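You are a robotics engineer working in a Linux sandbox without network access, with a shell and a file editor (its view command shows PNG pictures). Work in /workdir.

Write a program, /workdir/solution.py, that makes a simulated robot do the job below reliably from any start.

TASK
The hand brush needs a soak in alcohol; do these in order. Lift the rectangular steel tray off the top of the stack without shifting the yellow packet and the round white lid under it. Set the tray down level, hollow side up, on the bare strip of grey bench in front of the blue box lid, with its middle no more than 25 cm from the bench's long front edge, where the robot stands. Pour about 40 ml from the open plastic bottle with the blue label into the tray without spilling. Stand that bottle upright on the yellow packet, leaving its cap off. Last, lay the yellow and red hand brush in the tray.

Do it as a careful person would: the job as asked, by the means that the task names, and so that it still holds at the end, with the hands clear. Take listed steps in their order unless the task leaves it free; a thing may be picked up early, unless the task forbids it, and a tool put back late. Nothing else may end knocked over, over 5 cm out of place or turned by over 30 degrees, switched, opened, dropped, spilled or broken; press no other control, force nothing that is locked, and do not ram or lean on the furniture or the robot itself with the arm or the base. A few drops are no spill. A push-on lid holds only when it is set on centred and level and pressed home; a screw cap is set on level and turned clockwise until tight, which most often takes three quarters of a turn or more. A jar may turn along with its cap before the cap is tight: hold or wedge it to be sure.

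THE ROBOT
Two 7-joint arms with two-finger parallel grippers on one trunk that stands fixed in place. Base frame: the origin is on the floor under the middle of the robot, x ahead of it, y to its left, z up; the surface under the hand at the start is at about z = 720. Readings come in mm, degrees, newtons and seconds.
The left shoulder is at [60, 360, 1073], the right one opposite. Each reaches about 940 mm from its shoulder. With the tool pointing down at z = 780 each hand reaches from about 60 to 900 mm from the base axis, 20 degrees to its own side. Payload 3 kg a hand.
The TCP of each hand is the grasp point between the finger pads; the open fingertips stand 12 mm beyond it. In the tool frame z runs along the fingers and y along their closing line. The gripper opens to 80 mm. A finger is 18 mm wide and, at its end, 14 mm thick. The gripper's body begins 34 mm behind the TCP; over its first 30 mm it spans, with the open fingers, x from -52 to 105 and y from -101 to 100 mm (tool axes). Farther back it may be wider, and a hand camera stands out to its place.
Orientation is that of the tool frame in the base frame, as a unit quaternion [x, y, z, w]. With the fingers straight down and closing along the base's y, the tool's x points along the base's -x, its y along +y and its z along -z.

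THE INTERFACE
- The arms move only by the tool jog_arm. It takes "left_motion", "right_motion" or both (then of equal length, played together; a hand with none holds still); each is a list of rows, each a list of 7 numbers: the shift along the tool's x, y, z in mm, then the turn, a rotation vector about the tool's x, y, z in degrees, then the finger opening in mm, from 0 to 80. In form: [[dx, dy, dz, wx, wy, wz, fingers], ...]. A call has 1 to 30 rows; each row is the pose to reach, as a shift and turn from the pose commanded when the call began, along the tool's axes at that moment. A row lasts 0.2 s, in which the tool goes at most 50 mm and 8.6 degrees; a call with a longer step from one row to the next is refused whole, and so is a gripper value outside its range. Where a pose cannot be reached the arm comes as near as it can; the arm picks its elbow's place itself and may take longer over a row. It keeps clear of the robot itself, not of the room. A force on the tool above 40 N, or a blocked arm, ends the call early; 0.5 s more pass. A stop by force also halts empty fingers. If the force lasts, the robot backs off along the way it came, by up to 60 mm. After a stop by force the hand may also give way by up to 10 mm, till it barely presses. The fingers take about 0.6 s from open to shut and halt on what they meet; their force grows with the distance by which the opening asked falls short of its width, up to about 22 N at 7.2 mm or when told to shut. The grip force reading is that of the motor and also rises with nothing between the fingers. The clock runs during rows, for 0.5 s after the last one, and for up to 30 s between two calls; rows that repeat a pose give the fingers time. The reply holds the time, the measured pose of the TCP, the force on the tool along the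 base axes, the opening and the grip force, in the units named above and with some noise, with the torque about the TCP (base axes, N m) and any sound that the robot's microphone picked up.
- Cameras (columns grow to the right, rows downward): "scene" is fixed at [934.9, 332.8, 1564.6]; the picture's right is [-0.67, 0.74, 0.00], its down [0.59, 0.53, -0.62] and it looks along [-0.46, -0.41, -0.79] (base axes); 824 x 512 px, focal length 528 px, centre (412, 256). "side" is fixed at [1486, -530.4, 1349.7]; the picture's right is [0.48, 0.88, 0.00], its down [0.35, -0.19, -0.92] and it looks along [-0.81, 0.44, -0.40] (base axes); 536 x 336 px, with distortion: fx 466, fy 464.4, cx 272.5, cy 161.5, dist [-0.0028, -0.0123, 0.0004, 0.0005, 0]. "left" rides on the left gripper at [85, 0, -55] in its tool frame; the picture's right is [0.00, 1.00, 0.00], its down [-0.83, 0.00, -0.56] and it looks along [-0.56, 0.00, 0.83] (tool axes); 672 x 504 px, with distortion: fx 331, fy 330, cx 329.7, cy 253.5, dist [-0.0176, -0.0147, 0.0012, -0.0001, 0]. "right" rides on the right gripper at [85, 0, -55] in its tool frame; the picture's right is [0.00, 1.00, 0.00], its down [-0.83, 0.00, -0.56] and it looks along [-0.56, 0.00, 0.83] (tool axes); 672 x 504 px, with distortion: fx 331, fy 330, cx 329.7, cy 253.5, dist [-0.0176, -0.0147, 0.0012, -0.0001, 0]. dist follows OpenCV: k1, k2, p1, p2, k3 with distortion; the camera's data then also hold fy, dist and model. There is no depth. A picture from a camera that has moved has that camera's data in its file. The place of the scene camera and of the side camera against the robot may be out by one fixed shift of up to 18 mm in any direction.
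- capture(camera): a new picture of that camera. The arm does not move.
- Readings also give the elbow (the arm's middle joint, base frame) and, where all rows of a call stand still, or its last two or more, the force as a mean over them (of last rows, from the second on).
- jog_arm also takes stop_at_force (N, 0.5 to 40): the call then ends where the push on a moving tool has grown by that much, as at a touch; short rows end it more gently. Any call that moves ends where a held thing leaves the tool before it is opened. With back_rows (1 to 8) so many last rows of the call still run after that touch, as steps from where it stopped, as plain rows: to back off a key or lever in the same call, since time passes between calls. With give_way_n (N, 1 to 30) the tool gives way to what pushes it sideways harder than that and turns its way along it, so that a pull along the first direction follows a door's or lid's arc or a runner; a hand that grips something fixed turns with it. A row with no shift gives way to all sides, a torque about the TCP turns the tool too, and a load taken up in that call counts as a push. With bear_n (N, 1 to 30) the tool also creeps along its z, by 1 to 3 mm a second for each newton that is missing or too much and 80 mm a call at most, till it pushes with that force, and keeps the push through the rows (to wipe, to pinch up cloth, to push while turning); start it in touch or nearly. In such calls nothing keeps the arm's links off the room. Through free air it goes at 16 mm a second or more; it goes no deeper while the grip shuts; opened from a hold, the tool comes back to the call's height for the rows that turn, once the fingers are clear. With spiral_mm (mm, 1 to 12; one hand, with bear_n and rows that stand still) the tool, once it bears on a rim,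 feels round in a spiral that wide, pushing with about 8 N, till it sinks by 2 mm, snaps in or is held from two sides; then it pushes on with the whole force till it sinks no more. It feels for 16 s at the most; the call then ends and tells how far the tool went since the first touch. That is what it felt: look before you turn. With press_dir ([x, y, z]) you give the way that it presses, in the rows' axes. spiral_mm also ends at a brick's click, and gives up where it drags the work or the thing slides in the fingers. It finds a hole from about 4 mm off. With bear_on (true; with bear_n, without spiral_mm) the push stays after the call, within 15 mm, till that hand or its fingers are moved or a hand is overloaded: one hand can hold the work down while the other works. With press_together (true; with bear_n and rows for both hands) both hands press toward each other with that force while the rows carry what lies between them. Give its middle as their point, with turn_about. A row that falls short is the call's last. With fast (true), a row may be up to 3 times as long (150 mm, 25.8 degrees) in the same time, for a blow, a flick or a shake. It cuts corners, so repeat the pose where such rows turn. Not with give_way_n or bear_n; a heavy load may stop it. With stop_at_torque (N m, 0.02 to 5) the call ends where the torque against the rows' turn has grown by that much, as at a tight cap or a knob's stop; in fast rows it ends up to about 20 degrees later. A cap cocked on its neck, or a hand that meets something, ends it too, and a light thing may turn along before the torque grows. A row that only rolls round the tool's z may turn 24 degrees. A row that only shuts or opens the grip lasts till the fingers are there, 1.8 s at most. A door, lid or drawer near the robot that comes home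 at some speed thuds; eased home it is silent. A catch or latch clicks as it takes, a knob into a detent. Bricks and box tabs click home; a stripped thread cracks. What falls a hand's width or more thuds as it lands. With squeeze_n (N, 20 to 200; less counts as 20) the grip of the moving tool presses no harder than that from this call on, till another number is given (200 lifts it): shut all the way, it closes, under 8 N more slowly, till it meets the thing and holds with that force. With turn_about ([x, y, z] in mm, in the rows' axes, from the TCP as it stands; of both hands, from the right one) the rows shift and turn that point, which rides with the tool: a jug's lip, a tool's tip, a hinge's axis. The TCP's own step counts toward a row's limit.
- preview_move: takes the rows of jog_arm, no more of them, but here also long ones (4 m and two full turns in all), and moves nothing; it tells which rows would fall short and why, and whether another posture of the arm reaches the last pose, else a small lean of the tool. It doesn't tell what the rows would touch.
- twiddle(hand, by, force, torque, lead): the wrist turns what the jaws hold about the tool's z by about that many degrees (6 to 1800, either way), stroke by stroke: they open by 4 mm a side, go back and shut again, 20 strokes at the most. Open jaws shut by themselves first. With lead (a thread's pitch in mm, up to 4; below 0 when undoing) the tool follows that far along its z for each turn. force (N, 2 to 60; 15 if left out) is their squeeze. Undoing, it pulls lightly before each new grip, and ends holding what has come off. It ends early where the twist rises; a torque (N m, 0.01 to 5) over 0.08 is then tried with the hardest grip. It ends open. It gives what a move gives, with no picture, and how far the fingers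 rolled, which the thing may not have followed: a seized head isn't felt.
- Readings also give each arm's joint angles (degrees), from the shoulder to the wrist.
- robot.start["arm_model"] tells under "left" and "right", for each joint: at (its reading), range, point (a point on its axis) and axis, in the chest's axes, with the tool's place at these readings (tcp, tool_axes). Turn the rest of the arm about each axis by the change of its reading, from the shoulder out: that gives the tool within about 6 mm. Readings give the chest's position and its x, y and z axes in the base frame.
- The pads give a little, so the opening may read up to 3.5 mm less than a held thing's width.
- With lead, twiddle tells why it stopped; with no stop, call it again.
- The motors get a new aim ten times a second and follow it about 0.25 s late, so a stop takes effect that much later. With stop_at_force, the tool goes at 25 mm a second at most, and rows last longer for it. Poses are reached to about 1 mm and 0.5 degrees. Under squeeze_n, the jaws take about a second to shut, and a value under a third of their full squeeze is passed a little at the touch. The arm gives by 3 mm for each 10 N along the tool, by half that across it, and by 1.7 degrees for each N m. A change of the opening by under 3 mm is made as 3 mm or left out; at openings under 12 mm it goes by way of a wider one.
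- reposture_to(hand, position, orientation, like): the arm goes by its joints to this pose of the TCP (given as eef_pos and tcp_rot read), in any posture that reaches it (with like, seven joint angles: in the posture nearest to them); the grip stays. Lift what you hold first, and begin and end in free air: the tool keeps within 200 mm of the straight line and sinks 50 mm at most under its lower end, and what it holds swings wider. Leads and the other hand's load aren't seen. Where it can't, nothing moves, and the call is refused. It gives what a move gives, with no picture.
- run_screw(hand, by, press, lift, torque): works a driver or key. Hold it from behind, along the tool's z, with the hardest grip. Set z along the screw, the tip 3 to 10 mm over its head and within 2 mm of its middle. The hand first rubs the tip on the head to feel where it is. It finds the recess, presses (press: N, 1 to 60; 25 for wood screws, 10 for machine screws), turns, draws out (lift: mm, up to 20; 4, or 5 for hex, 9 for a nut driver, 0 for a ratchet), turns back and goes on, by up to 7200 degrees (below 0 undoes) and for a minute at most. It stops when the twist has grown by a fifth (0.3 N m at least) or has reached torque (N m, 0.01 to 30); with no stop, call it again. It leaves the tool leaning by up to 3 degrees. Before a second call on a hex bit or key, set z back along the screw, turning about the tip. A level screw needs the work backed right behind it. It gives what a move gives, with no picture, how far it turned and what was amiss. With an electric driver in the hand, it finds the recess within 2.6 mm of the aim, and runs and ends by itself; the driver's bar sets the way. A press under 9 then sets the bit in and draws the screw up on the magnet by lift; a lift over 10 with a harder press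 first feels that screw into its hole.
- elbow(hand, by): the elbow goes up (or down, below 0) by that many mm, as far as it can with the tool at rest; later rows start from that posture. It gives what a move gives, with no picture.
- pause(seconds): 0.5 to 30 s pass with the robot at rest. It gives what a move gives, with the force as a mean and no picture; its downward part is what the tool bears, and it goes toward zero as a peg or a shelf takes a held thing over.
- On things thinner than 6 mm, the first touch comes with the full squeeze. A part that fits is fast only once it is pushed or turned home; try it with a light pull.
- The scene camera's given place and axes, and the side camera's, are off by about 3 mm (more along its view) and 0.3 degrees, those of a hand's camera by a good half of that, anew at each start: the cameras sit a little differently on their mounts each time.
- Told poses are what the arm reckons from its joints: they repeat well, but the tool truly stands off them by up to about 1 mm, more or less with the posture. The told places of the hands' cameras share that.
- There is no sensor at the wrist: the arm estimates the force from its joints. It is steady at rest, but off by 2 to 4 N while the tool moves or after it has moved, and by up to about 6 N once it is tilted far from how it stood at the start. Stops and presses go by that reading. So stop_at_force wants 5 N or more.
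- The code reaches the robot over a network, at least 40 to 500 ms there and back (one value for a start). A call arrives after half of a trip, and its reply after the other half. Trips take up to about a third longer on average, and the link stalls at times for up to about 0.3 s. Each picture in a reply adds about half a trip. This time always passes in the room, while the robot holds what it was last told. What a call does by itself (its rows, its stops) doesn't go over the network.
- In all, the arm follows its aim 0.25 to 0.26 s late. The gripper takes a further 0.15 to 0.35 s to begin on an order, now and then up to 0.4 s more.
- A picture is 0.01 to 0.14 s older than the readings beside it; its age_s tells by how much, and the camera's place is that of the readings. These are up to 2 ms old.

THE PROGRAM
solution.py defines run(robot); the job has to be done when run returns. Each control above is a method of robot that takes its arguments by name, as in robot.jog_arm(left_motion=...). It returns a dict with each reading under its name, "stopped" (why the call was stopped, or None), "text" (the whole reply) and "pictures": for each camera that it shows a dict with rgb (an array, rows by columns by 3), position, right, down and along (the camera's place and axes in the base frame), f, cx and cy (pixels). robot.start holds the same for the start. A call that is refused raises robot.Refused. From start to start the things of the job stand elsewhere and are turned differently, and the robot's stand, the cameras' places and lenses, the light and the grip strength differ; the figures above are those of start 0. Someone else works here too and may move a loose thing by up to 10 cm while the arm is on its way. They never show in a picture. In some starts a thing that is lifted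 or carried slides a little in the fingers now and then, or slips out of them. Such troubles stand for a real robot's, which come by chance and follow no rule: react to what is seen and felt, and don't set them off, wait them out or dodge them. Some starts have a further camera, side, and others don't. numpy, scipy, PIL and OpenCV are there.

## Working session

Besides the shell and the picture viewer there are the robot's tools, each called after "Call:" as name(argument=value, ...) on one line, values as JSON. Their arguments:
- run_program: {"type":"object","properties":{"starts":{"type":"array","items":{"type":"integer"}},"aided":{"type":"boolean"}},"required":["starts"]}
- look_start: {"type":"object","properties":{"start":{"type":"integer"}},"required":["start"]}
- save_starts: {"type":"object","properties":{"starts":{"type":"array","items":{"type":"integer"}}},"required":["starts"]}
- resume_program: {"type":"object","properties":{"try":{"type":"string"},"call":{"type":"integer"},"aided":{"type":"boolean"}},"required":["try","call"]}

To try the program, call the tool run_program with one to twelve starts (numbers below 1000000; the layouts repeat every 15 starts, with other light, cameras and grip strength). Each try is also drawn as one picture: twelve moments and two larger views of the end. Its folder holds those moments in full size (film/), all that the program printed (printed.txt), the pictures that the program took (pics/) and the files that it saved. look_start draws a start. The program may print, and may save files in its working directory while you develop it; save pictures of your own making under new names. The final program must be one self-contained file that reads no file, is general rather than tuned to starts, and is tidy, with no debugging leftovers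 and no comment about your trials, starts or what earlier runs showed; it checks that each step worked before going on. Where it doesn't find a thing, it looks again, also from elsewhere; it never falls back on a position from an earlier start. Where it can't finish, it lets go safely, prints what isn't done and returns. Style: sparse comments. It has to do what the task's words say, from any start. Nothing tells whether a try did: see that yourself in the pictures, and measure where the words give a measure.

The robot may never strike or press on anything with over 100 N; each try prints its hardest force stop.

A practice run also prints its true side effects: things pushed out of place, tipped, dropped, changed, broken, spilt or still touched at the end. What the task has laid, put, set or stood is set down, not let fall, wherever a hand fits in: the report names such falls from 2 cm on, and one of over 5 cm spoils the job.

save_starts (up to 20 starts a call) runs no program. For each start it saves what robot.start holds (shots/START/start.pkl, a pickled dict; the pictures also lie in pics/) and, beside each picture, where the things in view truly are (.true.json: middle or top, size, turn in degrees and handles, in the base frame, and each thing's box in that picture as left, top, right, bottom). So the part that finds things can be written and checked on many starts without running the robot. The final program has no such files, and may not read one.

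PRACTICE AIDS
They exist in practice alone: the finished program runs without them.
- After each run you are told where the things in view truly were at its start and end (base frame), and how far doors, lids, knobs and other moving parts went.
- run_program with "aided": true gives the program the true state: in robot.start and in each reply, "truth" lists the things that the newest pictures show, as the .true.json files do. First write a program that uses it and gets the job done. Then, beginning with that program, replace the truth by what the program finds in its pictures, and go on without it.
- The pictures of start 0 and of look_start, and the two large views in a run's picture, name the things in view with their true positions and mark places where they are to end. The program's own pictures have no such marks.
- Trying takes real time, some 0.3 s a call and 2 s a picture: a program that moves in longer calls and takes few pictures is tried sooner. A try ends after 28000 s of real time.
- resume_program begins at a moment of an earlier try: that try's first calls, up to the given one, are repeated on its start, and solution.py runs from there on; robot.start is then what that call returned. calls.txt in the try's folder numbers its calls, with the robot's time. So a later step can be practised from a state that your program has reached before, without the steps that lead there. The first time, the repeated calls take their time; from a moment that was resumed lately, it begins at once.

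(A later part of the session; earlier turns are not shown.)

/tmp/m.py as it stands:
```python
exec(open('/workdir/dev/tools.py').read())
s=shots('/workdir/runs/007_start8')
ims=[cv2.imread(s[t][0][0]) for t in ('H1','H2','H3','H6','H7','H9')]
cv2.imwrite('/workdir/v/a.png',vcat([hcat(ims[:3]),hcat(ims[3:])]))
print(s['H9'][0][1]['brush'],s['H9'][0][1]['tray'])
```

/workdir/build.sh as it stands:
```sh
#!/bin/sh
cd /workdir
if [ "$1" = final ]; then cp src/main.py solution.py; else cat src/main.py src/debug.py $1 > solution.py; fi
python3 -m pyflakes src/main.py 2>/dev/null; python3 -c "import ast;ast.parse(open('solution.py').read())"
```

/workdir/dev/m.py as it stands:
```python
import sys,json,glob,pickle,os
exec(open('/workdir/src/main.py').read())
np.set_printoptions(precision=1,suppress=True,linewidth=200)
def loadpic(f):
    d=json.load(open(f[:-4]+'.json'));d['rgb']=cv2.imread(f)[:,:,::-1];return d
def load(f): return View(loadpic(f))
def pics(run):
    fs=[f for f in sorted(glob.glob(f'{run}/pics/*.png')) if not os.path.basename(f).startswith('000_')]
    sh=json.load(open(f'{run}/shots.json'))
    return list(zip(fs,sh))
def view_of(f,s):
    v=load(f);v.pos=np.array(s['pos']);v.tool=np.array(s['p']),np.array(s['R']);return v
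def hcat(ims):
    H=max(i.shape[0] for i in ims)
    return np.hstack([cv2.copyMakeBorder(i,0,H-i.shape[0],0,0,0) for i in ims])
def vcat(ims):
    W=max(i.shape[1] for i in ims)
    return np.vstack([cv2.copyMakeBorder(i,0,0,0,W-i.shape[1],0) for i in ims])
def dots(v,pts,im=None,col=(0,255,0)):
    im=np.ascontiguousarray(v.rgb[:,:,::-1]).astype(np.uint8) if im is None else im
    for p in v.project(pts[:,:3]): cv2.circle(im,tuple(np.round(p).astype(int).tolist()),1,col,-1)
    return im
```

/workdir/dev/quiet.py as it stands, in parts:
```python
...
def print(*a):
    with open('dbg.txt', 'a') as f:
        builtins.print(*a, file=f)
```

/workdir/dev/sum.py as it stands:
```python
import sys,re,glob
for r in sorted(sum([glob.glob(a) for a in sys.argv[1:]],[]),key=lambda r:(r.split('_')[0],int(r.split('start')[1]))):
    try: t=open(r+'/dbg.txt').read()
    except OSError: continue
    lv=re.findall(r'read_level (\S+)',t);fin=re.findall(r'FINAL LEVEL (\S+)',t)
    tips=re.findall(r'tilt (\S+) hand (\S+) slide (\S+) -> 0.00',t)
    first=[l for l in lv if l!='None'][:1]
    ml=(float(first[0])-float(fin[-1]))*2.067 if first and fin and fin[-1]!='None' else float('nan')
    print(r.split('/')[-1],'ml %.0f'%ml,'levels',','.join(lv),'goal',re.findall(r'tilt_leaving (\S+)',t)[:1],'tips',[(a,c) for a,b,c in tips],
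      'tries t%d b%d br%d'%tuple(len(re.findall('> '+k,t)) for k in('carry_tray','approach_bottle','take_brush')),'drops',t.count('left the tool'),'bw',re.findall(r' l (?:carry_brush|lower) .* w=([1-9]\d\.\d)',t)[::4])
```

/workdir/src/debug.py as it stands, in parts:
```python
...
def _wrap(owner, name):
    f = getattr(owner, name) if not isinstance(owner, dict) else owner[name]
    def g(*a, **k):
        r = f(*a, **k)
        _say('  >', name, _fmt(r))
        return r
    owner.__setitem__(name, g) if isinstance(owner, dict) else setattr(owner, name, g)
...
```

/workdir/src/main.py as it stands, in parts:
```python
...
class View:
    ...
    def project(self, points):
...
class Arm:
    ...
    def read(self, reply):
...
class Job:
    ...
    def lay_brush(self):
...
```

View /workdir/runs/038_start128/film.png

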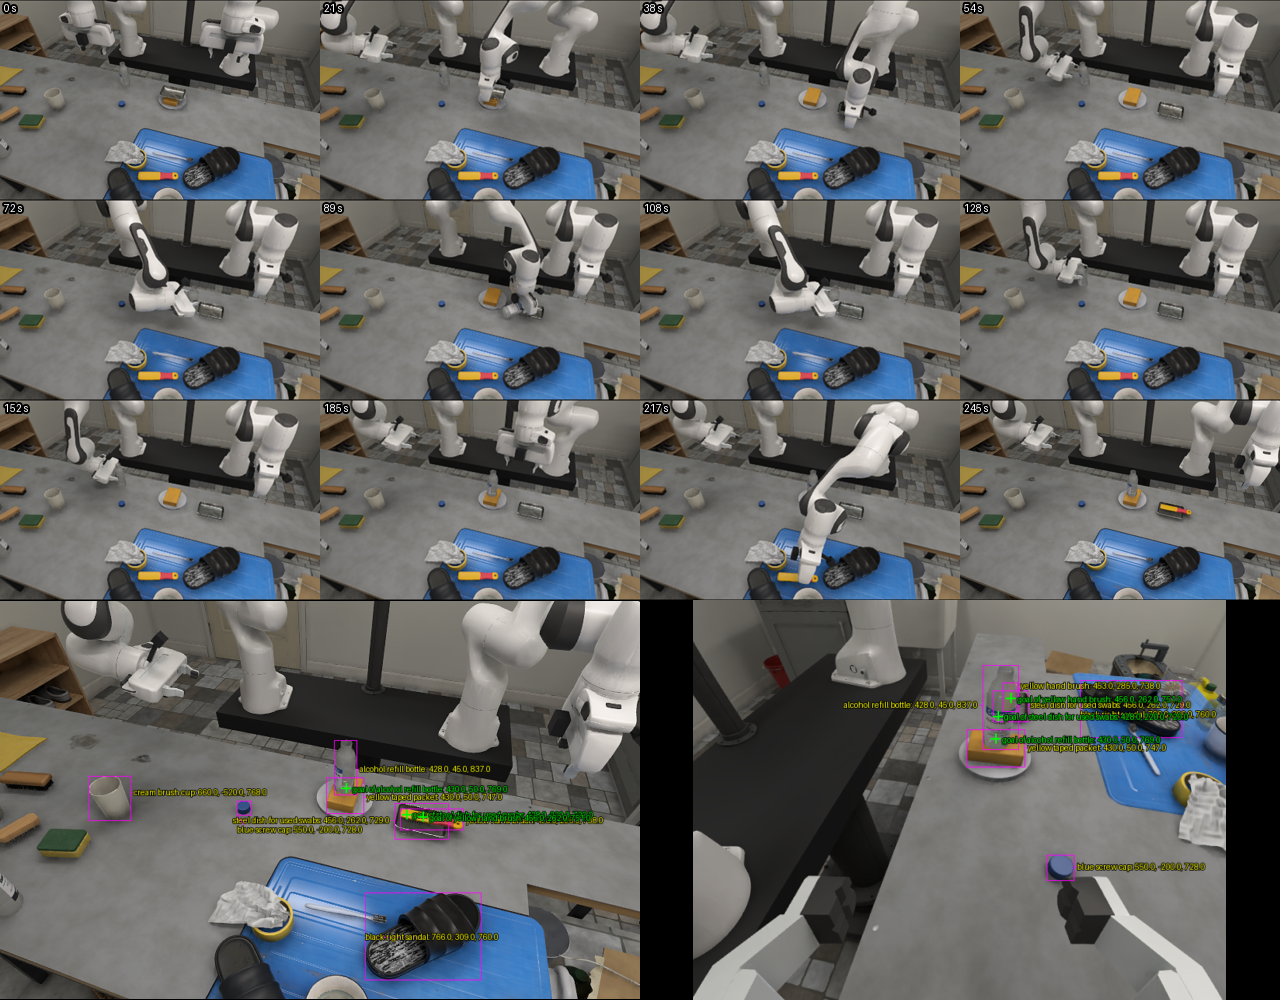

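Call:
run_program(starts=[20135,20136,20137,20138,20139,20140,20141,20142,20143,20144,20145,20146])

```text
start 20135: the program ran to its end; ended at 188 s after 125 calls; force stops 0; side effects: none; picture: runs/039_start20135/film.png
truly, at the start (base frame, mm): steel dish for used swabs middle [380.0, 0.0, 771.0], turned -90.0 degrees; bench front top [378.0, 170.0, 720.0], turned -90.0 degrees; alcohol refill bottle middle [402.0, -351.0, 795.0], turned 105.0 degrees; yellow taped packet middle [380.0, 0.0, 747.0], turned -90.0 degrees; yellow hand brush middle [820.0, 62.0, 732.0], turned -73.0 degrees; blue screw cap middle [500.0, -250.0, 728.0], turned -90.0 degrees; black right sandal middle [716.0, 259.0, 760.0], turned 136.0 degrees; white wipe middle [775.0, -91.0, 750.0], its own corners [[769.0, -13.0, 747.0], [708.0, -155.0, 721.0], [822.0, -179.0, 720.0], [794.0, -19.0, 744.0]], 58% lying open; cream brush cup middle [610.0, -570.0, 768.0], turned -90.0 degrees; pale blue toothbrush middle [715.0, 91.0, 727.0], turned 95.0 degrees; steel pump dish middle [930.0, 242.0, 815.0], slid to -0.0 (shut 0.0, open 6.0); cotton swab middle [868.0, 389.0, 747.0], turned -74.0 degrees; steel pump collar middle [930.0, 242.0, 768.0], turned -81.0 degrees; cotton swab middle [865.0, 395.0, 743.0], turned -99.0 degrees; cotton swab middle [867.0, 384.0, 741.0], turned -66.0 degrees; cotton swab middle [870.0, 394.0, 743.0], turned -99.0 degrees
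truly, at the end (base frame, mm): steel dish for used swabs middle [405.0, 213.0, 729.0], turned -90.0 degrees; bench front top [378.0, 170.0, 720.0], turned -90.0 degrees; alcohol refill bottle middle [379.0, -6.0, 837.0], turned 125.0 degrees; yellow taped packet middle [380.0, 0.0, 747.0], turned -90.0 degrees; yellow hand brush middle [405.0, 233.0, 738.0], turned -91.0 degrees; blue screw cap middle [500.0, -250.0, 728.0], turned -90.0 degrees; cream brush cup middle [610.0, -570.0, 768.0], turned -90.0 degrees; black right sandal middle [716.0, 259.0, 760.0], turned 136.0 degrees
truly, parts that move: steel pump dish slides from 0 (shut) to 6 (open) mm: -0 at the start, -0 to -0 on the way, -0 at the end
Poured about 47 ml.
All steps are done.

start 20136: the program ran to its end; ended at 145 s after 104 calls; force stops 0; side effects: none; picture: runs/039_start20136/film.png
truly, at the start (base frame, mm): steel dish for used swabs middle [380.0, 0.0, 771.0], turned -90.0 degrees; bench front top [378.0, 170.0, 720.0], turned -90.0 degrees; alcohol refill bottle middle [362.0, -130.0, 795.0], turned 14.0 degrees; yellow taped packet middle [380.0, 0.0, 747.0], turned -90.0 degrees; yellow hand brush middle [820.0, 62.0, 732.0], turned -73.0 degrees; blue screw cap middle [500.0, -250.0, 728.0], turned -90.0 degrees; black right sandal middle [716.0, 259.0, 760.0], turned 136.0 degrees; white wipe middle [775.0, -91.0, 750.0], its own corners [[769.0, -13.0, 747.0], [708.0, -155.0, 721.0], [822.0, -179.0, 720.0], [794.0, -19.0, 744.0]], 58% lying open; steel pump dish middle [930.0, 242.0, 815.0], slid to -0.0 (shut 0.0, open 6.0); pale blue toothbrush middle [715.0, 91.0, 727.0], turned 95.0 degrees; steel pump collar middle [930.0, 242.0, 768.0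], turned -81.0 degrees; yellow tape roll middle [780.0, -48.0, 735.0], turned -50.0 degrees; cotton swab middle [868.0, 389.0, 747.0], turned -74.0 degrees; cream brush cup middle [610.0, -570.0, 768.0], turned -90.0 degrees; cotton swab middle [867.0, 384.0, 741.0], turned -66.0 degrees; cotton swab middle [865.0, 395.0, 743.0], turned -99.0 degrees
truly, at the end (base frame, mm): steel dish for used swabs middle [400.0, 213.0, 729.0], turned -90.0 degrees; bench front top [378.0, 170.0, 720.0], turned -90.0 degrees; alcohol refill bottle middle [378.0, 0.0, 837.0], turned 28.0 degrees; yellow taped packet middle [380.0, 0.0, 747.0], turned -90.0 degrees; yellow hand brush middle [401.0, 235.0, 738.0], turned -90.0 degrees; blue screw cap middle [500.0, -250.0, 728.0], turned -90.0 degrees; cream brush cup middle [610.0, -570.0, 768.0], turned -90.0 degrees; black right sandal middle [716.0, 259.0, 760.0], turned 136.0 degrees
truly, parts that move: steel pump dish slides from 0 (shut) to 6 (open) mm: -0 at the start, -0 to -0 on the way, -0 at the end
Poured about 38 ml.
All steps are done.

start 20137: the program ran to its end; ended at 176 s after 141 calls; force stops 0; side effects: none; picture: runs/039_start20137/film.png
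truly, at the start (base frame, mm): steel dish for used swabs middle [380.0, 0.0, 771.0], turned -90.0 degrees; bench front top [378.0, 170.0, 720.0], turned -90.0 degrees; alcohol refill bottle middle [504.0, -39.0, 795.0], turned -101.0 degrees; yellow taped packet middle [380.0, 0.0, 747.0], turned -90.0 degrees; yellow hand brush middle [820.0, 62.0, 732.0], turned -73.0 degrees; blue screw cap middle [500.0, -250.0, 728.0], turned -90.0 degrees; black right sandal middle [716.0, 260.0, 760.0], turned 136.0 degrees; white wipe middle [775.0, -91.0, 750.0], its own corners [[770.0, -13.0, 747.0], [708.0, -155.0, 721.0], [822.0, -179.0, 720.0], [794.0, -19.0, 744.0]], 58% lying open; steel pump dish middle [930.0, 242.0, 815.0], slid to -0.0 (shut 0.0, open 6.0); pale blue toothbrush middle [715.0, 91.0, 727.0], turned 95.0 degrees; white pail lid middle [380.0, 0.0, 726.0], turned -90.0 degrees; cotton swab middle [868.0, 389.0, 747.0], turned -74.0 degrees; cotton swab middle [865.0, 396.0, 743.0], turned -99.0 degrees; cotton swab middle [867.0, 384.0, 741.0], turned -66.0 degrees; cotton swab middle [870.0, 394.0, 743.0], turned -98.0 degrees; steel pump collar middle [930.0, 242.0, 768.0], turned -81.0 degrees
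truly, at the end (base frame, mm): steel dish for used swabs middle [405.0, 216.0, 729.0], turned -90.0 degrees; bench front top [378.0, 170.0, 720.0], turned -90.0 degrees; alcohol refill bottle middle [379.0, -3.0, 837.0], turned -55.0 degrees; yellow taped packet middle [380.0, 0.0, 747.0], turned -90.0 degrees; yellow hand brush middle [403.0, 239.0, 738.0], turned -90.0 degrees; blue screw cap middle [500.0, -250.0, 728.0], turned -90.0 degrees; cream brush cup middle [610.0, -570.0, 768.0], turned -90.0 degrees; black right sandal middle [716.0, 260.0, 760.0], turned 136.0 degrees
truly, parts that move: steel pump dish slides from 0 (shut) to 6 (open) mm: -0 at the start, -0 to -0 on the way, -0 at the end
Poured about 50 ml.
All steps are done.

start 20138: the program ran to its end; ended at 160 s after 105 calls; force stops 0; side effects: none; picture: runs/039_start20138/film.png
truly, at the start (base frame, mm): steel dish for used swabs middle [430.0, 50.0, 771.0], turned -90.0 degrees; bench front top [428.0, 220.0, 720.0], turned -90.0 degrees; alcohol refill bottle middle [383.0, -257.0, 795.0], turned 8.0 degrees; yellow taped packet middle [430.0, 50.0, 747.0], turned -90.0 degrees; yellow hand brush middle [870.0, 112.0, 732.0], turned -73.0 degrees; blue screw cap middle [550.0, -200.0, 728.0], turned -90.0 degrees; black right sandal middle [766.0, 309.0, 760.0], turned 136.0 degrees; white pail lid middle [430.0, 50.0, 726.0], turned -90.0 degrees; pale blue toothbrush middle [765.0, 141.0, 727.0], turned 95.0 degrees
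truly, at the end (base frame, mm): steel dish for used swabs middle [454.0, 264.0, 729.0], turned -90.0 degrees; bench front top [428.0, 220.0, 720.0], turned -90.0 degrees; alcohol refill bottle middle [429.0, 47.0, 837.0], turned 19.0 degrees; yellow taped packet middle [430.0, 50.0, 747.0], turned -90.0 degrees; yellow hand brush middle [456.0, 288.0, 738.0], turned -90.0 degrees; blue screw cap middle [550.0, -200.0, 728.0], turned -90.0 degrees; cream brush cup middle [660.0, -520.0, 768.0], turned -90.0 degrees; black right sandal middle [766.0, 309.0, 760.0], turned 136.0 degrees
truly, parts that move: steel pump dish slides from 0 (shut) to 6 (open) mm: -0 at the start, -0 to -0 on the way, -0 at the end
Poured about 41 ml.
All steps are done.

start 20139: the program ran to its end; ended at 172 s after 104 calls; force stops 0; side effects: none; picture: runs/039_start20139/film.png
truly, at the start (base frame, mm): steel dish for used swabs middle [430.0, 50.0, 771.0], turned -90.0 degrees; bench front top [428.0, 220.0, 720.0], turned -90.0 degrees; alcohol refill bottle middle [387.0, -306.0, 795.0], turned 5.0 degrees; yellow taped packet middle [430.0, 50.0, 747.0], turned -90.0 degrees; yellow hand brush middle [870.0, 112.0, 732.0], turned -73.0 degrees; blue screw cap middle [550.0, -200.0, 728.0], turned -90.0 degrees; white pail lid middle [430.0, 50.0, 726.0], turned -90.0 degrees; cream brush cup middle [660.0, -520.0, 768.0], turned -90.0 degrees; black right sandal middle [766.0, 309.0, 760.0], turned 136.0 degrees; white wipe middle [825.0, -41.0, 750.0], its own corners [[820.0, 37.0, 747.0], [758.0, -105.0, 721.0], [872.0, -129.0, 720.0], [844.0, 31.0, 744.0]], 58% lying open
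truly, at the end (base frame, mm): steel dish for used swabs middle [454.0, 262.0, 729.0], turned -90.0 degrees; bench front top [428.0, 220.0, 720.0], turned -90.0 degrees; alcohol refill bottle middle [430.0, 47.0, 837.0], turned 15.0 degrees; yellow taped packet middle [430.0, 50.0, 747.0], turned -90.0 degrees; yellow hand brush middle [453.0, 284.0, 738.0], turned -91.0 degrees; blue screw cap middle [550.0, -200.0, 728.0], turned -90.0 degrees; cream brush cup middle [660.0, -520.0, 768.0], turned -90.0 degrees; black right sandal middle [766.0, 309.0, 760.0], turned 136.0 degrees
truly, parts that move: steel pump dish slides from 0 (shut) to 6 (open) mm: -0 at the start, -0 to -0 on the way, -0 at the end
Poured about 40 ml.
All steps are done.

start 20140: the program ran to its end; ended at 193 s after 154 calls; force stops 0; side effects: none; picture: runs/039_start20140/film.png
truly, at the start (base frame, mm): steel dish for used swabs middle [380.0, 0.0, 771.0], turned -90.0 degrees; bench front top [378.0, 170.0, 720.0], turned -90.0 degrees; alcohol refill bottle middle [469.0, -382.0, 795.0], turned -85.0 degrees; yellow taped packet middle [380.0, 0.0, 747.0], turned -90.0 degrees; yellow hand brush middle [820.0, 62.0, 732.0], turned -73.0 degrees; blue screw cap middle [500.0, -250.0, 728.0], turned -90.0 degrees; black right sandal middle [716.0, 260.0, 760.0], turned 136.0 degrees; white pail lid middle [380.0, 0.0, 726.0], turned -90.0 degrees; pale blue toothbrush middle [715.0, 91.0, 727.0], turned 95.0 degrees; white wipe middle [775.0, -91.0, 750.0], its own corners [[770.0, -13.0, 747.0], [708.0, -155.0, 721.0], [822.0, -179.0, 720.0], [794.0, -19.0, 744.0]], 58% lying open; yellow tape roll middle [780.0, -48.0, 735.0], turned -50.0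 degrees; cream brush cup middle [610.0, -570.0, 768.0], turned -90.0 degrees
truly, at the end (base frame, mm): steel dish for used swabs middle [403.0, 214.0, 729.0], turned -90.0 degrees; bench front top [378.0, 170.0, 720.0], turned -90.0 degrees; alcohol refill bottle middle [378.0, -2.0, 837.0], turned -44.0 degrees; yellow taped packet middle [380.0, 0.0, 747.0], turned -90.0 degrees; yellow hand brush middle [404.0, 239.0, 738.0], turned -91.0 degrees; blue screw cap middle [500.0, -250.0, 728.0], turned -90.0 degrees; cream brush cup middle [610.0, -570.0, 768.0], turned -90.0 degrees; black right sandal middle [716.0, 260.0, 760.0], turned 136.0 degrees
truly, parts that move: steel pump dish slides from 0 (shut) to 6 (open) mm: -0 at the start, -0 to -0 on the way, -0 at the end
Poured about 39 ml.
All steps are done.

start 20141: the program ran to its end; ended at 237 s after 151 calls; force stops 0; side effects: none; picture: runs/039_start20141/film.png
truly, at the start (base frame, mm): steel dish for used swabs middle [380.0, 0.0, 771.0], turned -90.0 degrees; bench front top [378.0, 170.0, 720.0], turned -90.0 degrees; alcohol refill bottle middle [287.0, -350.0, 795.0], turned 156.0 degrees; yellow taped packet middle [380.0, 0.0, 747.0], turned -90.0 degrees; yellow hand brush middle [820.0, 62.0, 732.0], turned -73.0 degrees; black right sandal middle [716.0, 259.0, 760.0], turned 136.0 degrees; blue screw cap middle [500.0, -250.0, 728.0], turned -90.0 degrees; pale blue toothbrush middle [715.0, 91.0, 727.0], turned 95.0 degrees; white wipe middle [775.0, -91.0, 750.0], its own corners [[769.0, -13.0, 747.0], [708.0, -155.0, 721.0], [822.0, -179.0, 720.0], [794.0, -19.0, 744.0]], 58% lying open; steel pump dish middle [930.0, 242.0, 815.0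], slid to -0.0 (shut 0.0, open 6.0); cotton swab middle [868.0, 389.0, 747.0], turned -74.0 degrees; steel pump collar middle [930.0, 242.0, 768.0], turned -81.0 degrees; cotton swab middle [867.0, 384.0, 741.0], turned -66.0 degrees; cotton swab middle [865.0, 395.0, 743.0], turned -99.0 degrees; cotton swab middle [870.0, 394.0, 743.0], turned -99.0 degrees; white pail lid middle [380.0, 0.0, 726.0], turned -90.0 degrees
truly, at the end (base frame, mm): steel dish for used swabs middle [405.0, 213.0, 729.0], turned -90.0 degrees; bench front top [378.0, 170.0, 720.0], turned -90.0 degrees; alcohol refill bottle middle [379.0, -6.0, 837.0], turned 161.0 degrees; yellow taped packet middle [380.0, 0.0, 747.0], turned -90.0 degrees; yellow hand brush middle [408.0, 238.0, 738.0], turned -90.0 degrees; blue screw cap middle [500.0, -250.0, 728.0], turned -90.0 degrees; cream brush cup middle [610.0, -570.0, 768.0], turned -90.0 degrees; black right sandal middle [716.0, 261.0, 760.0], turned 136.0 degrees
truly, parts that move: steel pump dish slides from 0 (shut) to 6 (open) mm: -0 at the start, -0 to -0 on the way, -0 at the end
Poured about 43 ml.
All steps are done.

start 20142: the program ran to its end; ended at 169 s after 134 calls; force stops 0; side effects: none; picture: runs/039_start20142/film.png
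truly, at the start (base frame, mm): steel dish for used swabs middle [380.0, -50.0, 771.0], turned -90.0 degrees; bench front top [378.0, 120.0, 720.0], turned -90.0 degrees; alcohol refill bottle middle [348.0, -279.0, 795.0], turned 98.0 degrees; yellow taped packet middle [380.0, -50.0, 747.0], turned -90.0 degrees; yellow hand brush middle [820.0, 12.0, 732.0], turned -73.0 degrees; black right sandal middle [716.0, 209.0, 760.0], turned 136.0 degrees; blue screw cap middle [500.0, -300.0, 728.0], turned -90.0 degrees; pale blue toothbrush middle [715.0, 41.0, 727.0], turned 95.0 degrees; steel pump dish middle [930.0, 192.0, 815.0], slid to -0.0 (shut 0.0, open 6.0); steel pump collar middle [930.0, 192.0, 768.0], turned -81.0 degrees; cotton swab middle [868.0, 339.0, 747.0], turned -74.0 degrees; cotton swab middle [867.0, 334.0, 741.0], turned -66.0 degrees; cotton swab middle [865.0, 345.0, 743.0], turned -99.0 degrees; cotton swab middle [870.0, 344.0, 743.0], turned -99.0 degrees; cotton swab middle [876.0, 347.0, 746.0], turned -99.0 degrees; cotton swab middle [867.0, 349.0, 738.0], turned -112.0 degrees
truly, at the end (base frame, mm): steel dish for used swabs middle [401.0, 165.0, 729.0], turned -90.0 degrees; bench front top [378.0, 120.0, 720.0], turned -90.0 degrees; alcohol refill bottle middle [375.0, -52.0, 837.0], turned 110.0 degrees; yellow taped packet middle [380.0, -50.0, 747.0], turned -90.0 degrees; yellow hand brush middle [397.0, 185.0, 738.0], turned -91.0 degrees; blue screw cap middle [500.0, -300.0, 728.0], turned -90.0 degrees; cream brush cup middle [610.0, -620.0, 768.0], turned -90.0 degrees; white pail lid middle [380.0, -50.0, 726.0], turned -90.0 degrees
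truly, parts that move: steel pump dish slides from 0 (shut) to 6 (open) mm: -0 at the start, -0 to -0 on the way, -0 at the end
Poured about 41 ml.
All steps are done.

start 20143: the program ran to its end; ended at 197 s after 133 calls; force stops 0; side effects: hand brush tipped; picture: runs/039_start20143/film.png
truly, at the start (base frame, mm): steel dish for used swabs middle [380.0, 0.0, 771.0], turned -90.0 degrees; bench front top [378.0, 170.0, 720.0], turned -90.0 degrees; alcohol refill bottle middle [346.0, -385.0, 795.0], turned -36.0 degrees; yellow taped packet middle [380.0, 0.0, 747.0], turned -90.0 degrees; yellow hand brush middle [820.0, 62.0, 732.0], turned -73.0 degrees; blue screw cap middle [500.0, -250.0, 728.0], turned -90.0 degrees; black right sandal middle [716.0, 259.0, 760.0], turned 136.0 degrees; pale blue toothbrush middle [715.0, 91.0, 727.0], turned 95.0 degrees; steel pump dish middle [930.0, 242.0, 815.0], slid to -0.0 (shut 0.0, open 6.0); steel pump collar middle [930.0, 242.0, 768.0], turned -81.0 degrees; white pail lid middle [380.0, 0.0, 726.0], turned -90.0 degrees; cotton swab middle [868.0, 389.0, 747.0], turned -74.0 degrees; cotton swab middle [867.0, 384.0, 741.0], turned -66.0 degrees; cotton swab middle [865.0, 395.0, 743.0], turned -99.0 degrees; cotton swab middle [870.0, 394.0, 743.0], turned -99.0 degrees; cotton swab middle [871.0, 386.0, 741.0], turned -66.0 degrees
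truly, at the end (base frame, mm): steel dish for used swabs middle [405.0, 214.0, 729.0], turned -90.0 degrees; bench front top [378.0, 170.0, 720.0], turned -90.0 degrees; alcohol refill bottle middle [378.0, -3.0, 837.0], turned -21.0 degrees; yellow taped packet middle [380.0, 0.0, 747.0], turned -90.0 degrees; yellow hand brush middle [418.0, 239.0, 747.0], turned -87.0 degrees; blue screw cap middle [500.0, -250.0, 728.0], turned -90.0 degrees; cream brush cup middle [610.0, -570.0, 768.0], turned -90.0 degrees; black right sandal middle [716.0, 259.0, 760.0], turned 136.0 degrees
truly, parts that move: steel pump dish slides from 0 (shut) to 6 (open) mm: -0 at the start, -0 to -0 on the way, -0 at the end
Poured about 40 ml.
All steps are done.

start 20144: the program ran to its end; ended at 146 s after 106 calls; force stops 0; side effects: none; picture: runs/039_start20144/film.png
truly, at the start (base frame, mm): steel dish for used swabs middle [380.0, 50.0, 771.0], turned -90.0 degrees; bench front top [378.0, 220.0, 720.0], turned -90.0 degrees; alcohol refill bottle middle [456.0, -298.0, 795.0], turned 76.0 degrees; yellow taped packet middle [380.0, 50.0, 747.0], turned -90.0 degrees; yellow hand brush middle [820.0, 112.0, 732.0], turned -73.0 degrees; blue screw cap middle [500.0, -200.0, 728.0], turned -90.0 degrees; white wipe middle [775.0, -41.0, 750.0], its own corners [[770.0, 37.0, 747.0], [708.0, -105.0, 721.0], [822.0, -129.0, 720.0], [794.0, 31.0, 744.0]], 58% lying open; black right sandal middle [716.0, 309.0, 760.0], turned 136.0 degrees; yellow tape roll middle [780.0, 2.0, 735.0], turned -50.0 degrees; pale blue toothbrush middle [715.0, 141.0, 727.0], turned 95.0 degrees; white pail lid middle [380.0, 50.0, 726.0], turned -90.0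 degrees; cream brush cup middle [610.0, -520.0, 768.0], turned -90.0 degrees; steel pump dish middle [930.0, 292.0, 815.0], slid to -0.0 (shut 0.0, open 6.0)
truly, at the end (base frame, mm): steel dish for used swabs middle [405.0, 265.0, 729.0], turned -90.0 degrees; bench front top [378.0, 220.0, 720.0], turned -90.0 degrees; alcohol refill bottle middle [379.0, 47.0, 837.0], turned 109.0 degrees; yellow taped packet middle [380.0, 50.0, 747.0], turned -90.0 degrees; yellow hand brush middle [404.0, 287.0, 738.0], turned -91.0 degrees; blue screw cap middle [500.0, -200.0, 728.0], turned -90.0 degrees; cream brush cup middle [610.0, -520.0, 768.0], turned -90.0 degrees; black right sandal middle [716.0, 309.0, 760.0], turned 136.0 degrees
truly, parts that move: steel pump dish slides from 0 (shut) to 6 (open) mm: -0 at the start, -0 to -0 on the way, -0 at the end
Poured about 40 ml.
All steps are done.

start 20145: the program ran to its end; ended at 160 s after 133 calls; force stops 0; side effects: none; picture: runs/039_start20145/film.png
truly, at the start (base frame, mm): steel dish for used swabs middle [380.0, 0.0, 771.0], turned -90.0 degrees; bench front top [378.0, 170.0, 720.0], turned -90.0 degrees; alcohol refill bottle middle [275.0, -195.0, 795.0], turned 88.0 degrees; yellow taped packet middle [380.0, 0.0, 747.0], turned -90.0 degrees; yellow hand brush middle [820.0, 62.0, 732.0], turned -73.0 degrees; black right sandal middle [716.0, 259.0, 760.0], turned 136.0 degrees; pale blue toothbrush middle [715.0, 91.0, 727.0], turned 95.0 degrees; blue screw cap middle [500.0, -250.0, 728.0], turned -90.0 degrees; steel pump dish middle [930.0, 242.0, 815.0], slid to -0.0 (shut 0.0, open 6.0); steel pump collar middle [930.0, 242.0, 768.0], turned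 -81.0 degrees; white wipe middle [775.0, -91.0, 750.0], its own corners [[769.0, -13.0, 747.0], [708.0, -155.0, 721.0], [822.0, -179.0, 720.0], [794.0, -19.0, 744.0]], 58% lying open; cotton swab middle [868.0, 389.0, 747.0], turned -74.0 degrees; cotton swab middle [867.0, 384.0, 741.0], turned -66.0 degrees; cotton swab middle [865.0, 395.0, 743.0], turned -99.0 degrees; cotton swab middle [870.0, 394.0, 743.0], turned -99.0 degrees; cotton swab middle [871.0, 386.0, 741.0], turned -66.0 degrees
truly, at the end (base frame, mm): steel dish for used swabs middle [405.0, 214.0, 729.0], turned -90.0 degrees; bench front top [378.0, 170.0, 720.0], turned -90.0 degrees; alcohol refill bottle middle [379.0, -4.0, 837.0], turned 84.0 degrees; yellow taped packet middle [380.0, 0.0, 747.0], turned -90.0 degrees; yellow hand brush middle [405.0, 236.0, 738.0], turned -91.0 degrees; blue screw cap middle [500.0, -250.0, 728.0], turned -90.0 degrees; cream brush cup middle [610.0, -570.0, 768.0], turned -90.0 degrees; black right sandal middle [716.0, 259.0, 760.0], turned 136.0 degrees
truly, parts that move: steel pump dish slides from 0 (shut) to 6 (open) mm: -0 at the start, -0 to -0 on the way, -0 at the end
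Poured about 39 ml.
All steps are done.

start 20146: the program ran to its end; ended at 139 s after 104 calls; force stops 0; side effects: none; picture: runs/039_start20146/film.png
truly, at the start (base frame, mm): steel dish for used swabs middle [430.0, 50.0, 771.0], turned -90.0 degrees; bench front top [428.0, 220.0, 720.0], turned -90.0 degrees; alcohol refill bottle middle [386.0, -75.0, 795.0], turned -88.0 degrees; yellow taped packet middle [430.0, 50.0, 747.0], turned -90.0 degrees; yellow hand brush middle [870.0, 112.0, 732.0], turned -73.0 degrees; blue screw cap middle [550.0, -200.0, 728.0], turned -90.0 degrees; white pail lid middle [430.0, 50.0, 726.0], turned -90.0 degrees; white wipe middle [825.0, -41.0, 750.0], its own corners [[820.0, 37.0, 747.0], [758.0, -105.0, 721.0], [872.0, -129.0, 720.0], [844.0, 31.0, 744.0]], 58% lying open
truly, at the end (base frame, mm): steel dish for used swabs middle [459.0, 266.0, 729.0], turned -91.0 degrees; bench front top [428.0, 220.0, 720.0], turned -90.0 degrees; alcohol refill bottle middle [427.0, 49.0, 837.0], turned -77.0 degrees; yellow taped packet middle [430.0, 50.0, 747.0], turned -90.0 degrees; yellow hand brush middle [458.0, 290.0, 738.0], turned -91.0 degrees; blue screw cap middle [550.0, -200.0, 728.0], turned -90.0 degrees; cream brush cup middle [660.0, -520.0, 768.0], turned -90.0 degrees; black right sandal middle [766.0, 310.0, 760.0], turned 136.0 degrees
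truly, parts that move: steel pump dish slides from 0 (shut) to 6 (open) mm: -0 at the start, -0 to -0 on the way, -0 at the end
Poured about 35 ml.
All steps are done.
```

View /workdir/runs/039_start20143/film.png

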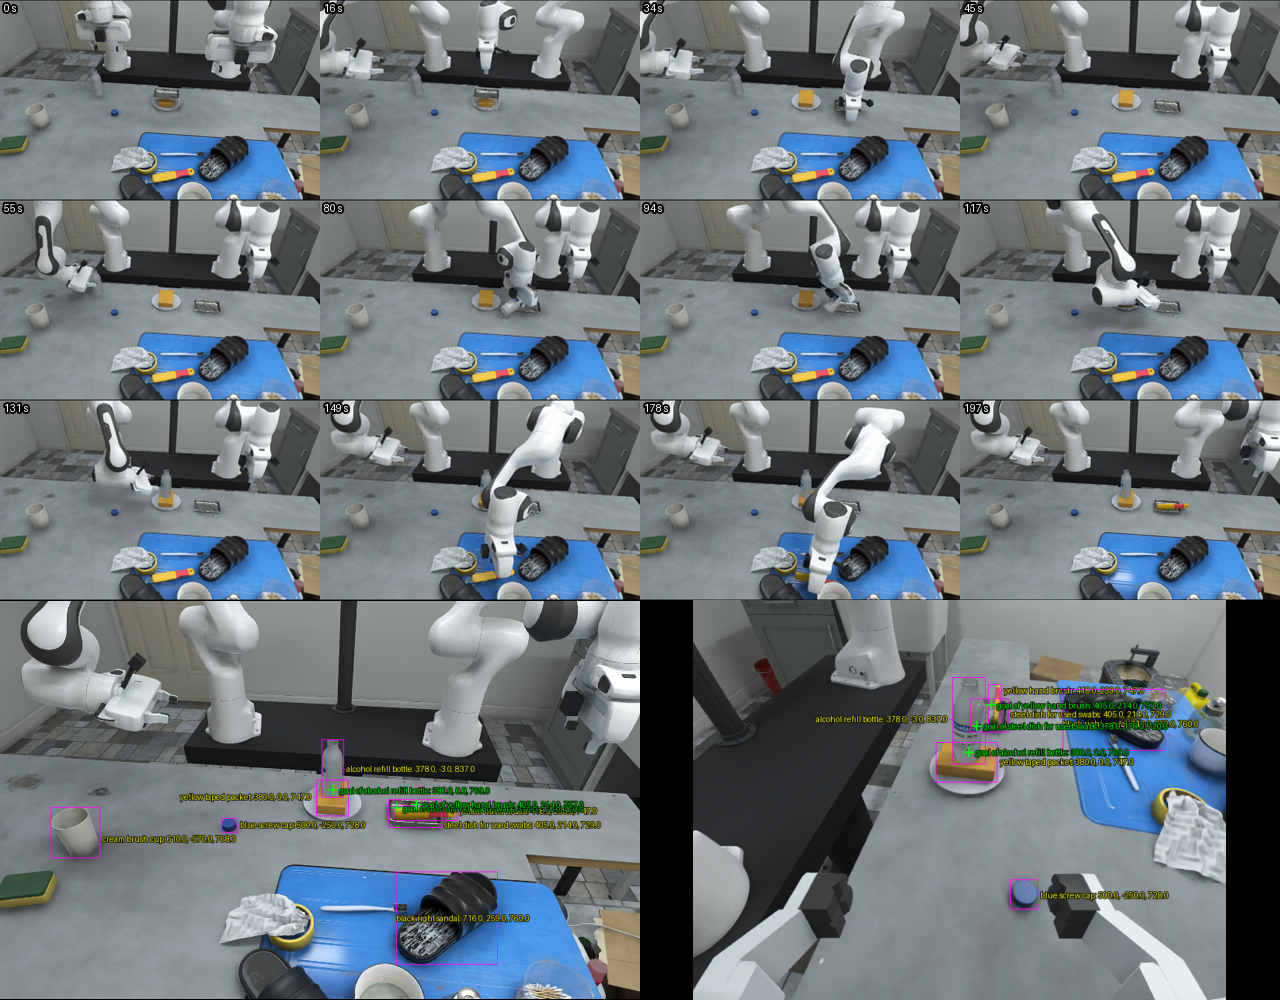

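```bash
cd /workdir; for s in 20135 20137 20143; do echo "== $s"; awk '{printf "%s:%s ", $1, substr($4,1,3)}' runs/039_start$s/calls.txt | sed 's/[0-9]*:cap/c/g; s/[0-9]*:jog/j/g' | cut -c1-900; echo; ls runs/039_start$s/pics | grep png | tr '\n' ' ' | sed 's/.png//g; s/_left/L/g; s/_right/R/g'; echo; done
```

```text
== 20135
1:rep 2:rep c c 5:rep 6:rep c c j c c j j c j j j j j j j j j j j c j j c j c j c j c j c j c c j j c c j c j 48:pau c c c j c c j c j c j c j c 63:pau c j c j 68:pau c c c j c c j c j c j c j c 83:pau c j c j 88:pau c c j c c j c j j j c j c j c j c 106:rep c 108:rep c j c j c j j j j j j j j j j c j 

000L 000R 000_scene 000_side 003L 004R 009L 010R 013L 014R 017L 033L 037R 039R 041R 044R 046R 049R 050R 053R 054L 057R 060R 061R 062L 065R 066L 068R 071R 073R 075R 079R 082R 085R 086R 087L 090R 091L 093R 096R 098R 100R 103R 105R 109R 110R 112L 113R 116R 120R 123R 125R 127L 130L 132L 134L 136L 150L 
== 20137
1:rep 2:rep c c 5:rep 6:rep c c j c c j j c j j j j j j j j j j c j j c j c j c j c j c j c c j j c c j c j 47:pau c c c j c j c j 56:pau c c c j c c j c j c j c j c 71:pau c j c j 76:pau c c j c j c j j j c j c j c j c j c j c j c j c j c c j j c j c c j c j j j c j c j c j c 122:rep c 124:rep c j c j c j j j j j j j j j j c j 

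000L 000R 000_scene 000_side 003L 004R 008L 009R 012L 013R 016L 031L 034R 037R 039R 041R 044R 046R 047R 051R 052L 054R 058R 059R 060L 063R 065R 069R 070R 071L 073R 074L 077R 079R 081R 084R 087R 090R 093R 094R 097R 099R 104R 106R 108R 110R 113R 115R 117R 119R 122R 123R 126R 128L 129R 132R 136R 138R 141R 143L 146L 148L 150L 152L 166L 
== 20143
1:rep 2:rep c c 5:rep 6:rep c c j c c j j c j j j j j j j j j j c j j c j c j c j c j c j c c j j c c j c j 47:pau c c c j c c j c j c j c j 61:pau c c c j c c j c j c j c j c 76:pau c j c j 81:pau c c j c c j c j j j c j c j c j c 99:rep c 101:rep c j c j c j j j j 111:pau j j j 115:rep c j c j c j j c j j j j j j j j c j 

000L 000R 000_scene 000_side 003L 004R 008L 009R 012L 013R 016L 031L 035R 037R 039R 041R 044R 046R 047R 051R 052L 055R 058R 059R 060L 063R 064L 066R 069R 072R 075R 076R 077L 080R 081L 083R 086R 088R 090R 093R 096R 099R 100R 103L 104R 106R 111R 113R 115R 117L 120L 122L 124L 127L 138L 141L 143L 146L 157L 
```

```bash
cd /workdir; cat > /tmp/b.py <<'E'
exec(open('/workdir/dev/m.py').read())
r='runs/039_start20143/pics/'
def crop(n,c,h=110,w=150):
    v=load(r+n+'_left.png');im=cv2.imread(r+n+'_left.png')
    u=v.project(np.array(c,float)).astype(int);u=np.clip(u,[w,h],[672-w,504-h])
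    return cv2.resize(im[u[1]-h:u[1]+h,u[0]-w:u[0]+w],(450,330),interpolation=cv2.INTER_CUBIC)
B=[820,62,735]
cv2.imwrite('/tmp/o.png',vcat([hcat([crop('122',B),crop('138',B),crop('141',B,165,225)]),hcat([crop('143',B,250,335),crop('146',B,250,335),crop('157',[405,225,735])])]))
E
python3 /tmp/b.py; cat src/inject_brush.py
```

```text
def run(robot):
    job = Job(robot)
    job.left.opening = 80
    for job.tray in (np.array([403, 215, 737.0]), np.array([453, 265, 737.0])):
        pass
    job.tray = np.array([428, 240, 737.0])
    job.lay_brush()
    print('done')
_wrap(Job, 'bristle_side')
```

View /tmp/o.png

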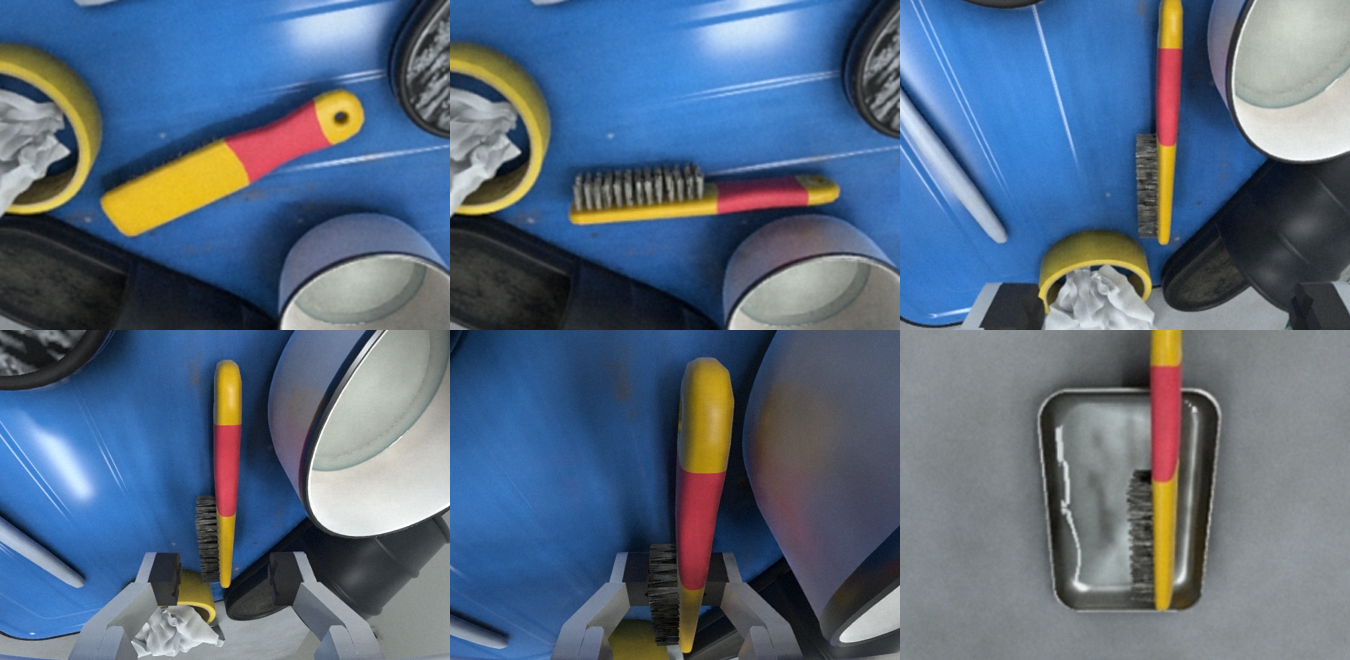

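```bash
cd /workdir; sed -n 105,135p runs/039_start20143/calls.txt | tr '\n' ';'; echo; cat > src/inject_brush.py <<'E'

def run(robot):
    job = Job(robot)
    job.left.opening = 80
    job.tray = np.array([428, 240, 737.0])
    job.lay_brush()
    print('done')
for _n in ('bristle_side', 'brush_release', 'brush_grasp'): _wrap(Job, _n)
E
./build.sh src/inject_brush.py; grep -l 'bristle_side' runs/*/dbg.txt; python3 dev/sum.py 'runs/0[1-3]*' | grep -v 'br1 ' | sed 's/levels.*tries/tries/' | cut -c1-120
```

```text
105 149.2 s jog_arm;106 149.3 s capture;107 152.1 s jog_arm;108 153.7 s jog_arm;109 155.2 s jog_arm;110 156.8 s jog_arm;111 158.5 s pause;112 160.1 s jog_arm;113 161.8 s jog_arm;114 162.9 s jog_arm;115 165.2 s reposture_to;116 165.4 s capture;117 169.0 s jog_arm;118 169.2 s capture;119 171.7 s jog_arm;120 171.9 s capture;121 174.7 s jog_arm;122 176.3 s jog_arm;123 176.6 s capture;124 178.2 s jog_arm;125 179.7 s jog_arm;126 185.0 s jog_arm;127 188.3 s jog_arm;128 189.9 s jog_arm;129 191.4 s jog_arm;130 192.9 s jog_arm;131 194.2 s jog_arm;132 194.4 s capture;133 197.2 s jog_arm;
runs/018_start40/dbg.txt
runs/019_start33/dbg.txt
runs/025_start49/dbg.txt
010_start21 ml 43 tries t2 b1 br0 drops 1 bw []
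010_start22 ml 2 tries t1 b1 br0 drops 0 bw []
011_start20 ml nan tries t0 b0 br0 drops 0 bw []
011_start21 ml nan tries t0 b0 br0 drops 0 bw []
011_start22 ml nan tries t0 b0 br0 drops 0 bw []
011_start23 ml nan tries t0 b0 br0 drops 0 bw []
011_start24 ml nan tries t0 b0 br0 drops 0 bw []
011_start26 ml nan tries t0 b0 br0 drops 0 bw []
013_start22 ml 40 tries t1 b1 br2 drops 1 bw ['29.2', '29.6']
013_start26 ml 40 tries t2 b1 br3 drops 3 bw ['18.5', '29.5']
015_start33 ml 38 tries t1 b1 br2 drops 1 bw ['29.0', '22.8']
015_start34 ml 36 tries t1 b3 br4 drops 3 bw ['29.2', '29.2', '29.2']
015_start36 ml 38 tries t1 b1 br2 drops 1 bw ['29.2', '28.6']
015_start37 ml 29 tries t1 b2 br0 drops 0 bw []
017_start23 ml 46 tries t2 b2 br2 drops 0 bw ['29.0', '21.9']
017_start29 ml nan tries t6 b0 br0 drops 0 bw []
017_start30 ml nan tries t6 b0 br0 drops 0 bw []
017_start32 ml nan tries t2 b0 br0 drops 0 bw []
017_start38 ml nan tries t6 b0 br0 drops 0 bw []
017_start40 ml 36 tries t2 b2 br2 drops 0 bw ['29.5', '22.7']
020_start21 ml 40 tries t2 b2 br3 drops 1 bw ['29.3', '29.3']
020_start29 ml 37 tries t5 b3 br6 drops 2 bw ['29.2']
020_start30 ml 37 tries t2 b2 br6 drops 0 bw ['29.1']
020_start32 ml 37 tries t3 b3 br2 drops 0 bw ['29.1', '29.1']
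020_start41 ml 44 tries t3 b2 br2 drops 0 bw ['29.2', '29.2']
020_start43 ml nan tries t2 b1 br0 drops 0 bw []
024_start29 ml 39 tries t2 b3 br3 drops 1 bw ['29.2', '29.0']
024_start30 ml 38 tries t2 b2 br2 drops 0 bw ['29.4', '29.4']
024_start49 ml 38 tries t2 b2 br3 drops 1 bw ['19.2', '22.2']
024_start50 ml 37 tries t2 b3 br2 drops 1 bw ['29.6', '29.2']
024_start51 ml 39 tries t2 b3 br4 drops 0 bw ['29.3', '30.0', '32.3', '29.3']
024_start52 ml nan tries t2 b1 br0 drops 0 bw []
024_start53 ml 37 tries t2 b2 br2 drops 0 bw ['29.2', '22.7']
026_start51 ml nan tries t0 b0 br2 drops 0 bw ['29.6', '28.5']
028_start58 ml 35 tries t1 b1 br2 drops 1 bw ['29.2']
029_start69 ml 41 tries t1 b1 br2 drops 1 bw ['29.2', '22.4']
030_start4 ml nan tries t0 b0 br0 drops 1 bw []
030_start5 ml 44 tries t1 b1 br2 drops 1 bw ['22.6']
030_start7 ml nan tries t0 b0 br0 drops 0 bw []
030_start9 ml 36 tries t1 b3 br2 drops 1 bw ['29.3', '22.4']
030_start11 ml nan tries t0 b0 br0 drops 0 bw []
036_start103 ml nan tries t0 b0 br0 drops 0 bw []
```

Call:
resume_program(try="039_start20143", call=114)

```text
start 20143: the program ran to its end; ended at 206 s after 24 calls; force stops 0; side effects: hand brush tipped; picture: runs/040_start20143/film.png
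truly, at the start (base frame, mm): steel dish for used swabs middle [380.0, 0.0, 771.0], turned -90.0 degrees; bench front top [378.0, 170.0, 720.0], turned -90.0 degrees; alcohol refill bottle middle [346.0, -385.0, 795.0], turned -36.0 degrees; yellow taped packet middle [380.0, 0.0, 747.0], turned -90.0 degrees; yellow hand brush middle [820.0, 62.0, 732.0], turned -73.0 degrees; blue screw cap middle [500.0, -250.0, 728.0], turned -90.0 degrees; black right sandal middle [716.0, 259.0, 760.0], turned 136.0 degrees; pale blue toothbrush middle [715.0, 91.0, 727.0], turned 95.0 degrees; steel pump dish middle [930.0, 242.0, 815.0], slid to -0.0 (shut 0.0, open 6.0); steel pump collar middle [930.0, 242.0, 768.0], turned -81.0 degrees; white pail lid middle [380.0, 0.0, 726.0], turned -90.0 degrees; cotton swab middle [868.0, 389.0, 747.0], turned -74.0 degrees; cotton swab middle [867.0, 384.0, 741.0], turned -66.0 degrees; cotton swab middle [865.0, 395.0, 743.0], turned -99.0 degrees; cotton swab middle [870.0, 394.0, 743.0], turned -99.0 degrees; cotton swab middle [871.0, 386.0, 741.0], turned -66.0 degrees
truly, at the end (base frame, mm): steel dish for used swabs middle [405.0, 214.0, 729.0], turned -90.0 degrees; bench front top [378.0, 170.0, 720.0], turned -90.0 degrees; alcohol refill bottle middle [378.0, -3.0, 837.0], turned -21.0 degrees; yellow taped packet middle [380.0, 0.0, 747.0], turned -90.0 degrees; yellow hand brush middle [417.0, 237.0, 746.0], turned -88.0 degrees; blue screw cap middle [500.0, -250.0, 728.0], turned -90.0 degrees; cream brush cup middle [610.0, -570.0, 768.0], turned -90.0 degrees; black right sandal middle [716.0, 259.0, 760.0], turned 136.0 degrees
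truly, parts that move: steel pump dish slides from 0 (shut) to 6 (open) mm: -0 at the start, -0 to -0 on the way, -0 at the end
done
```

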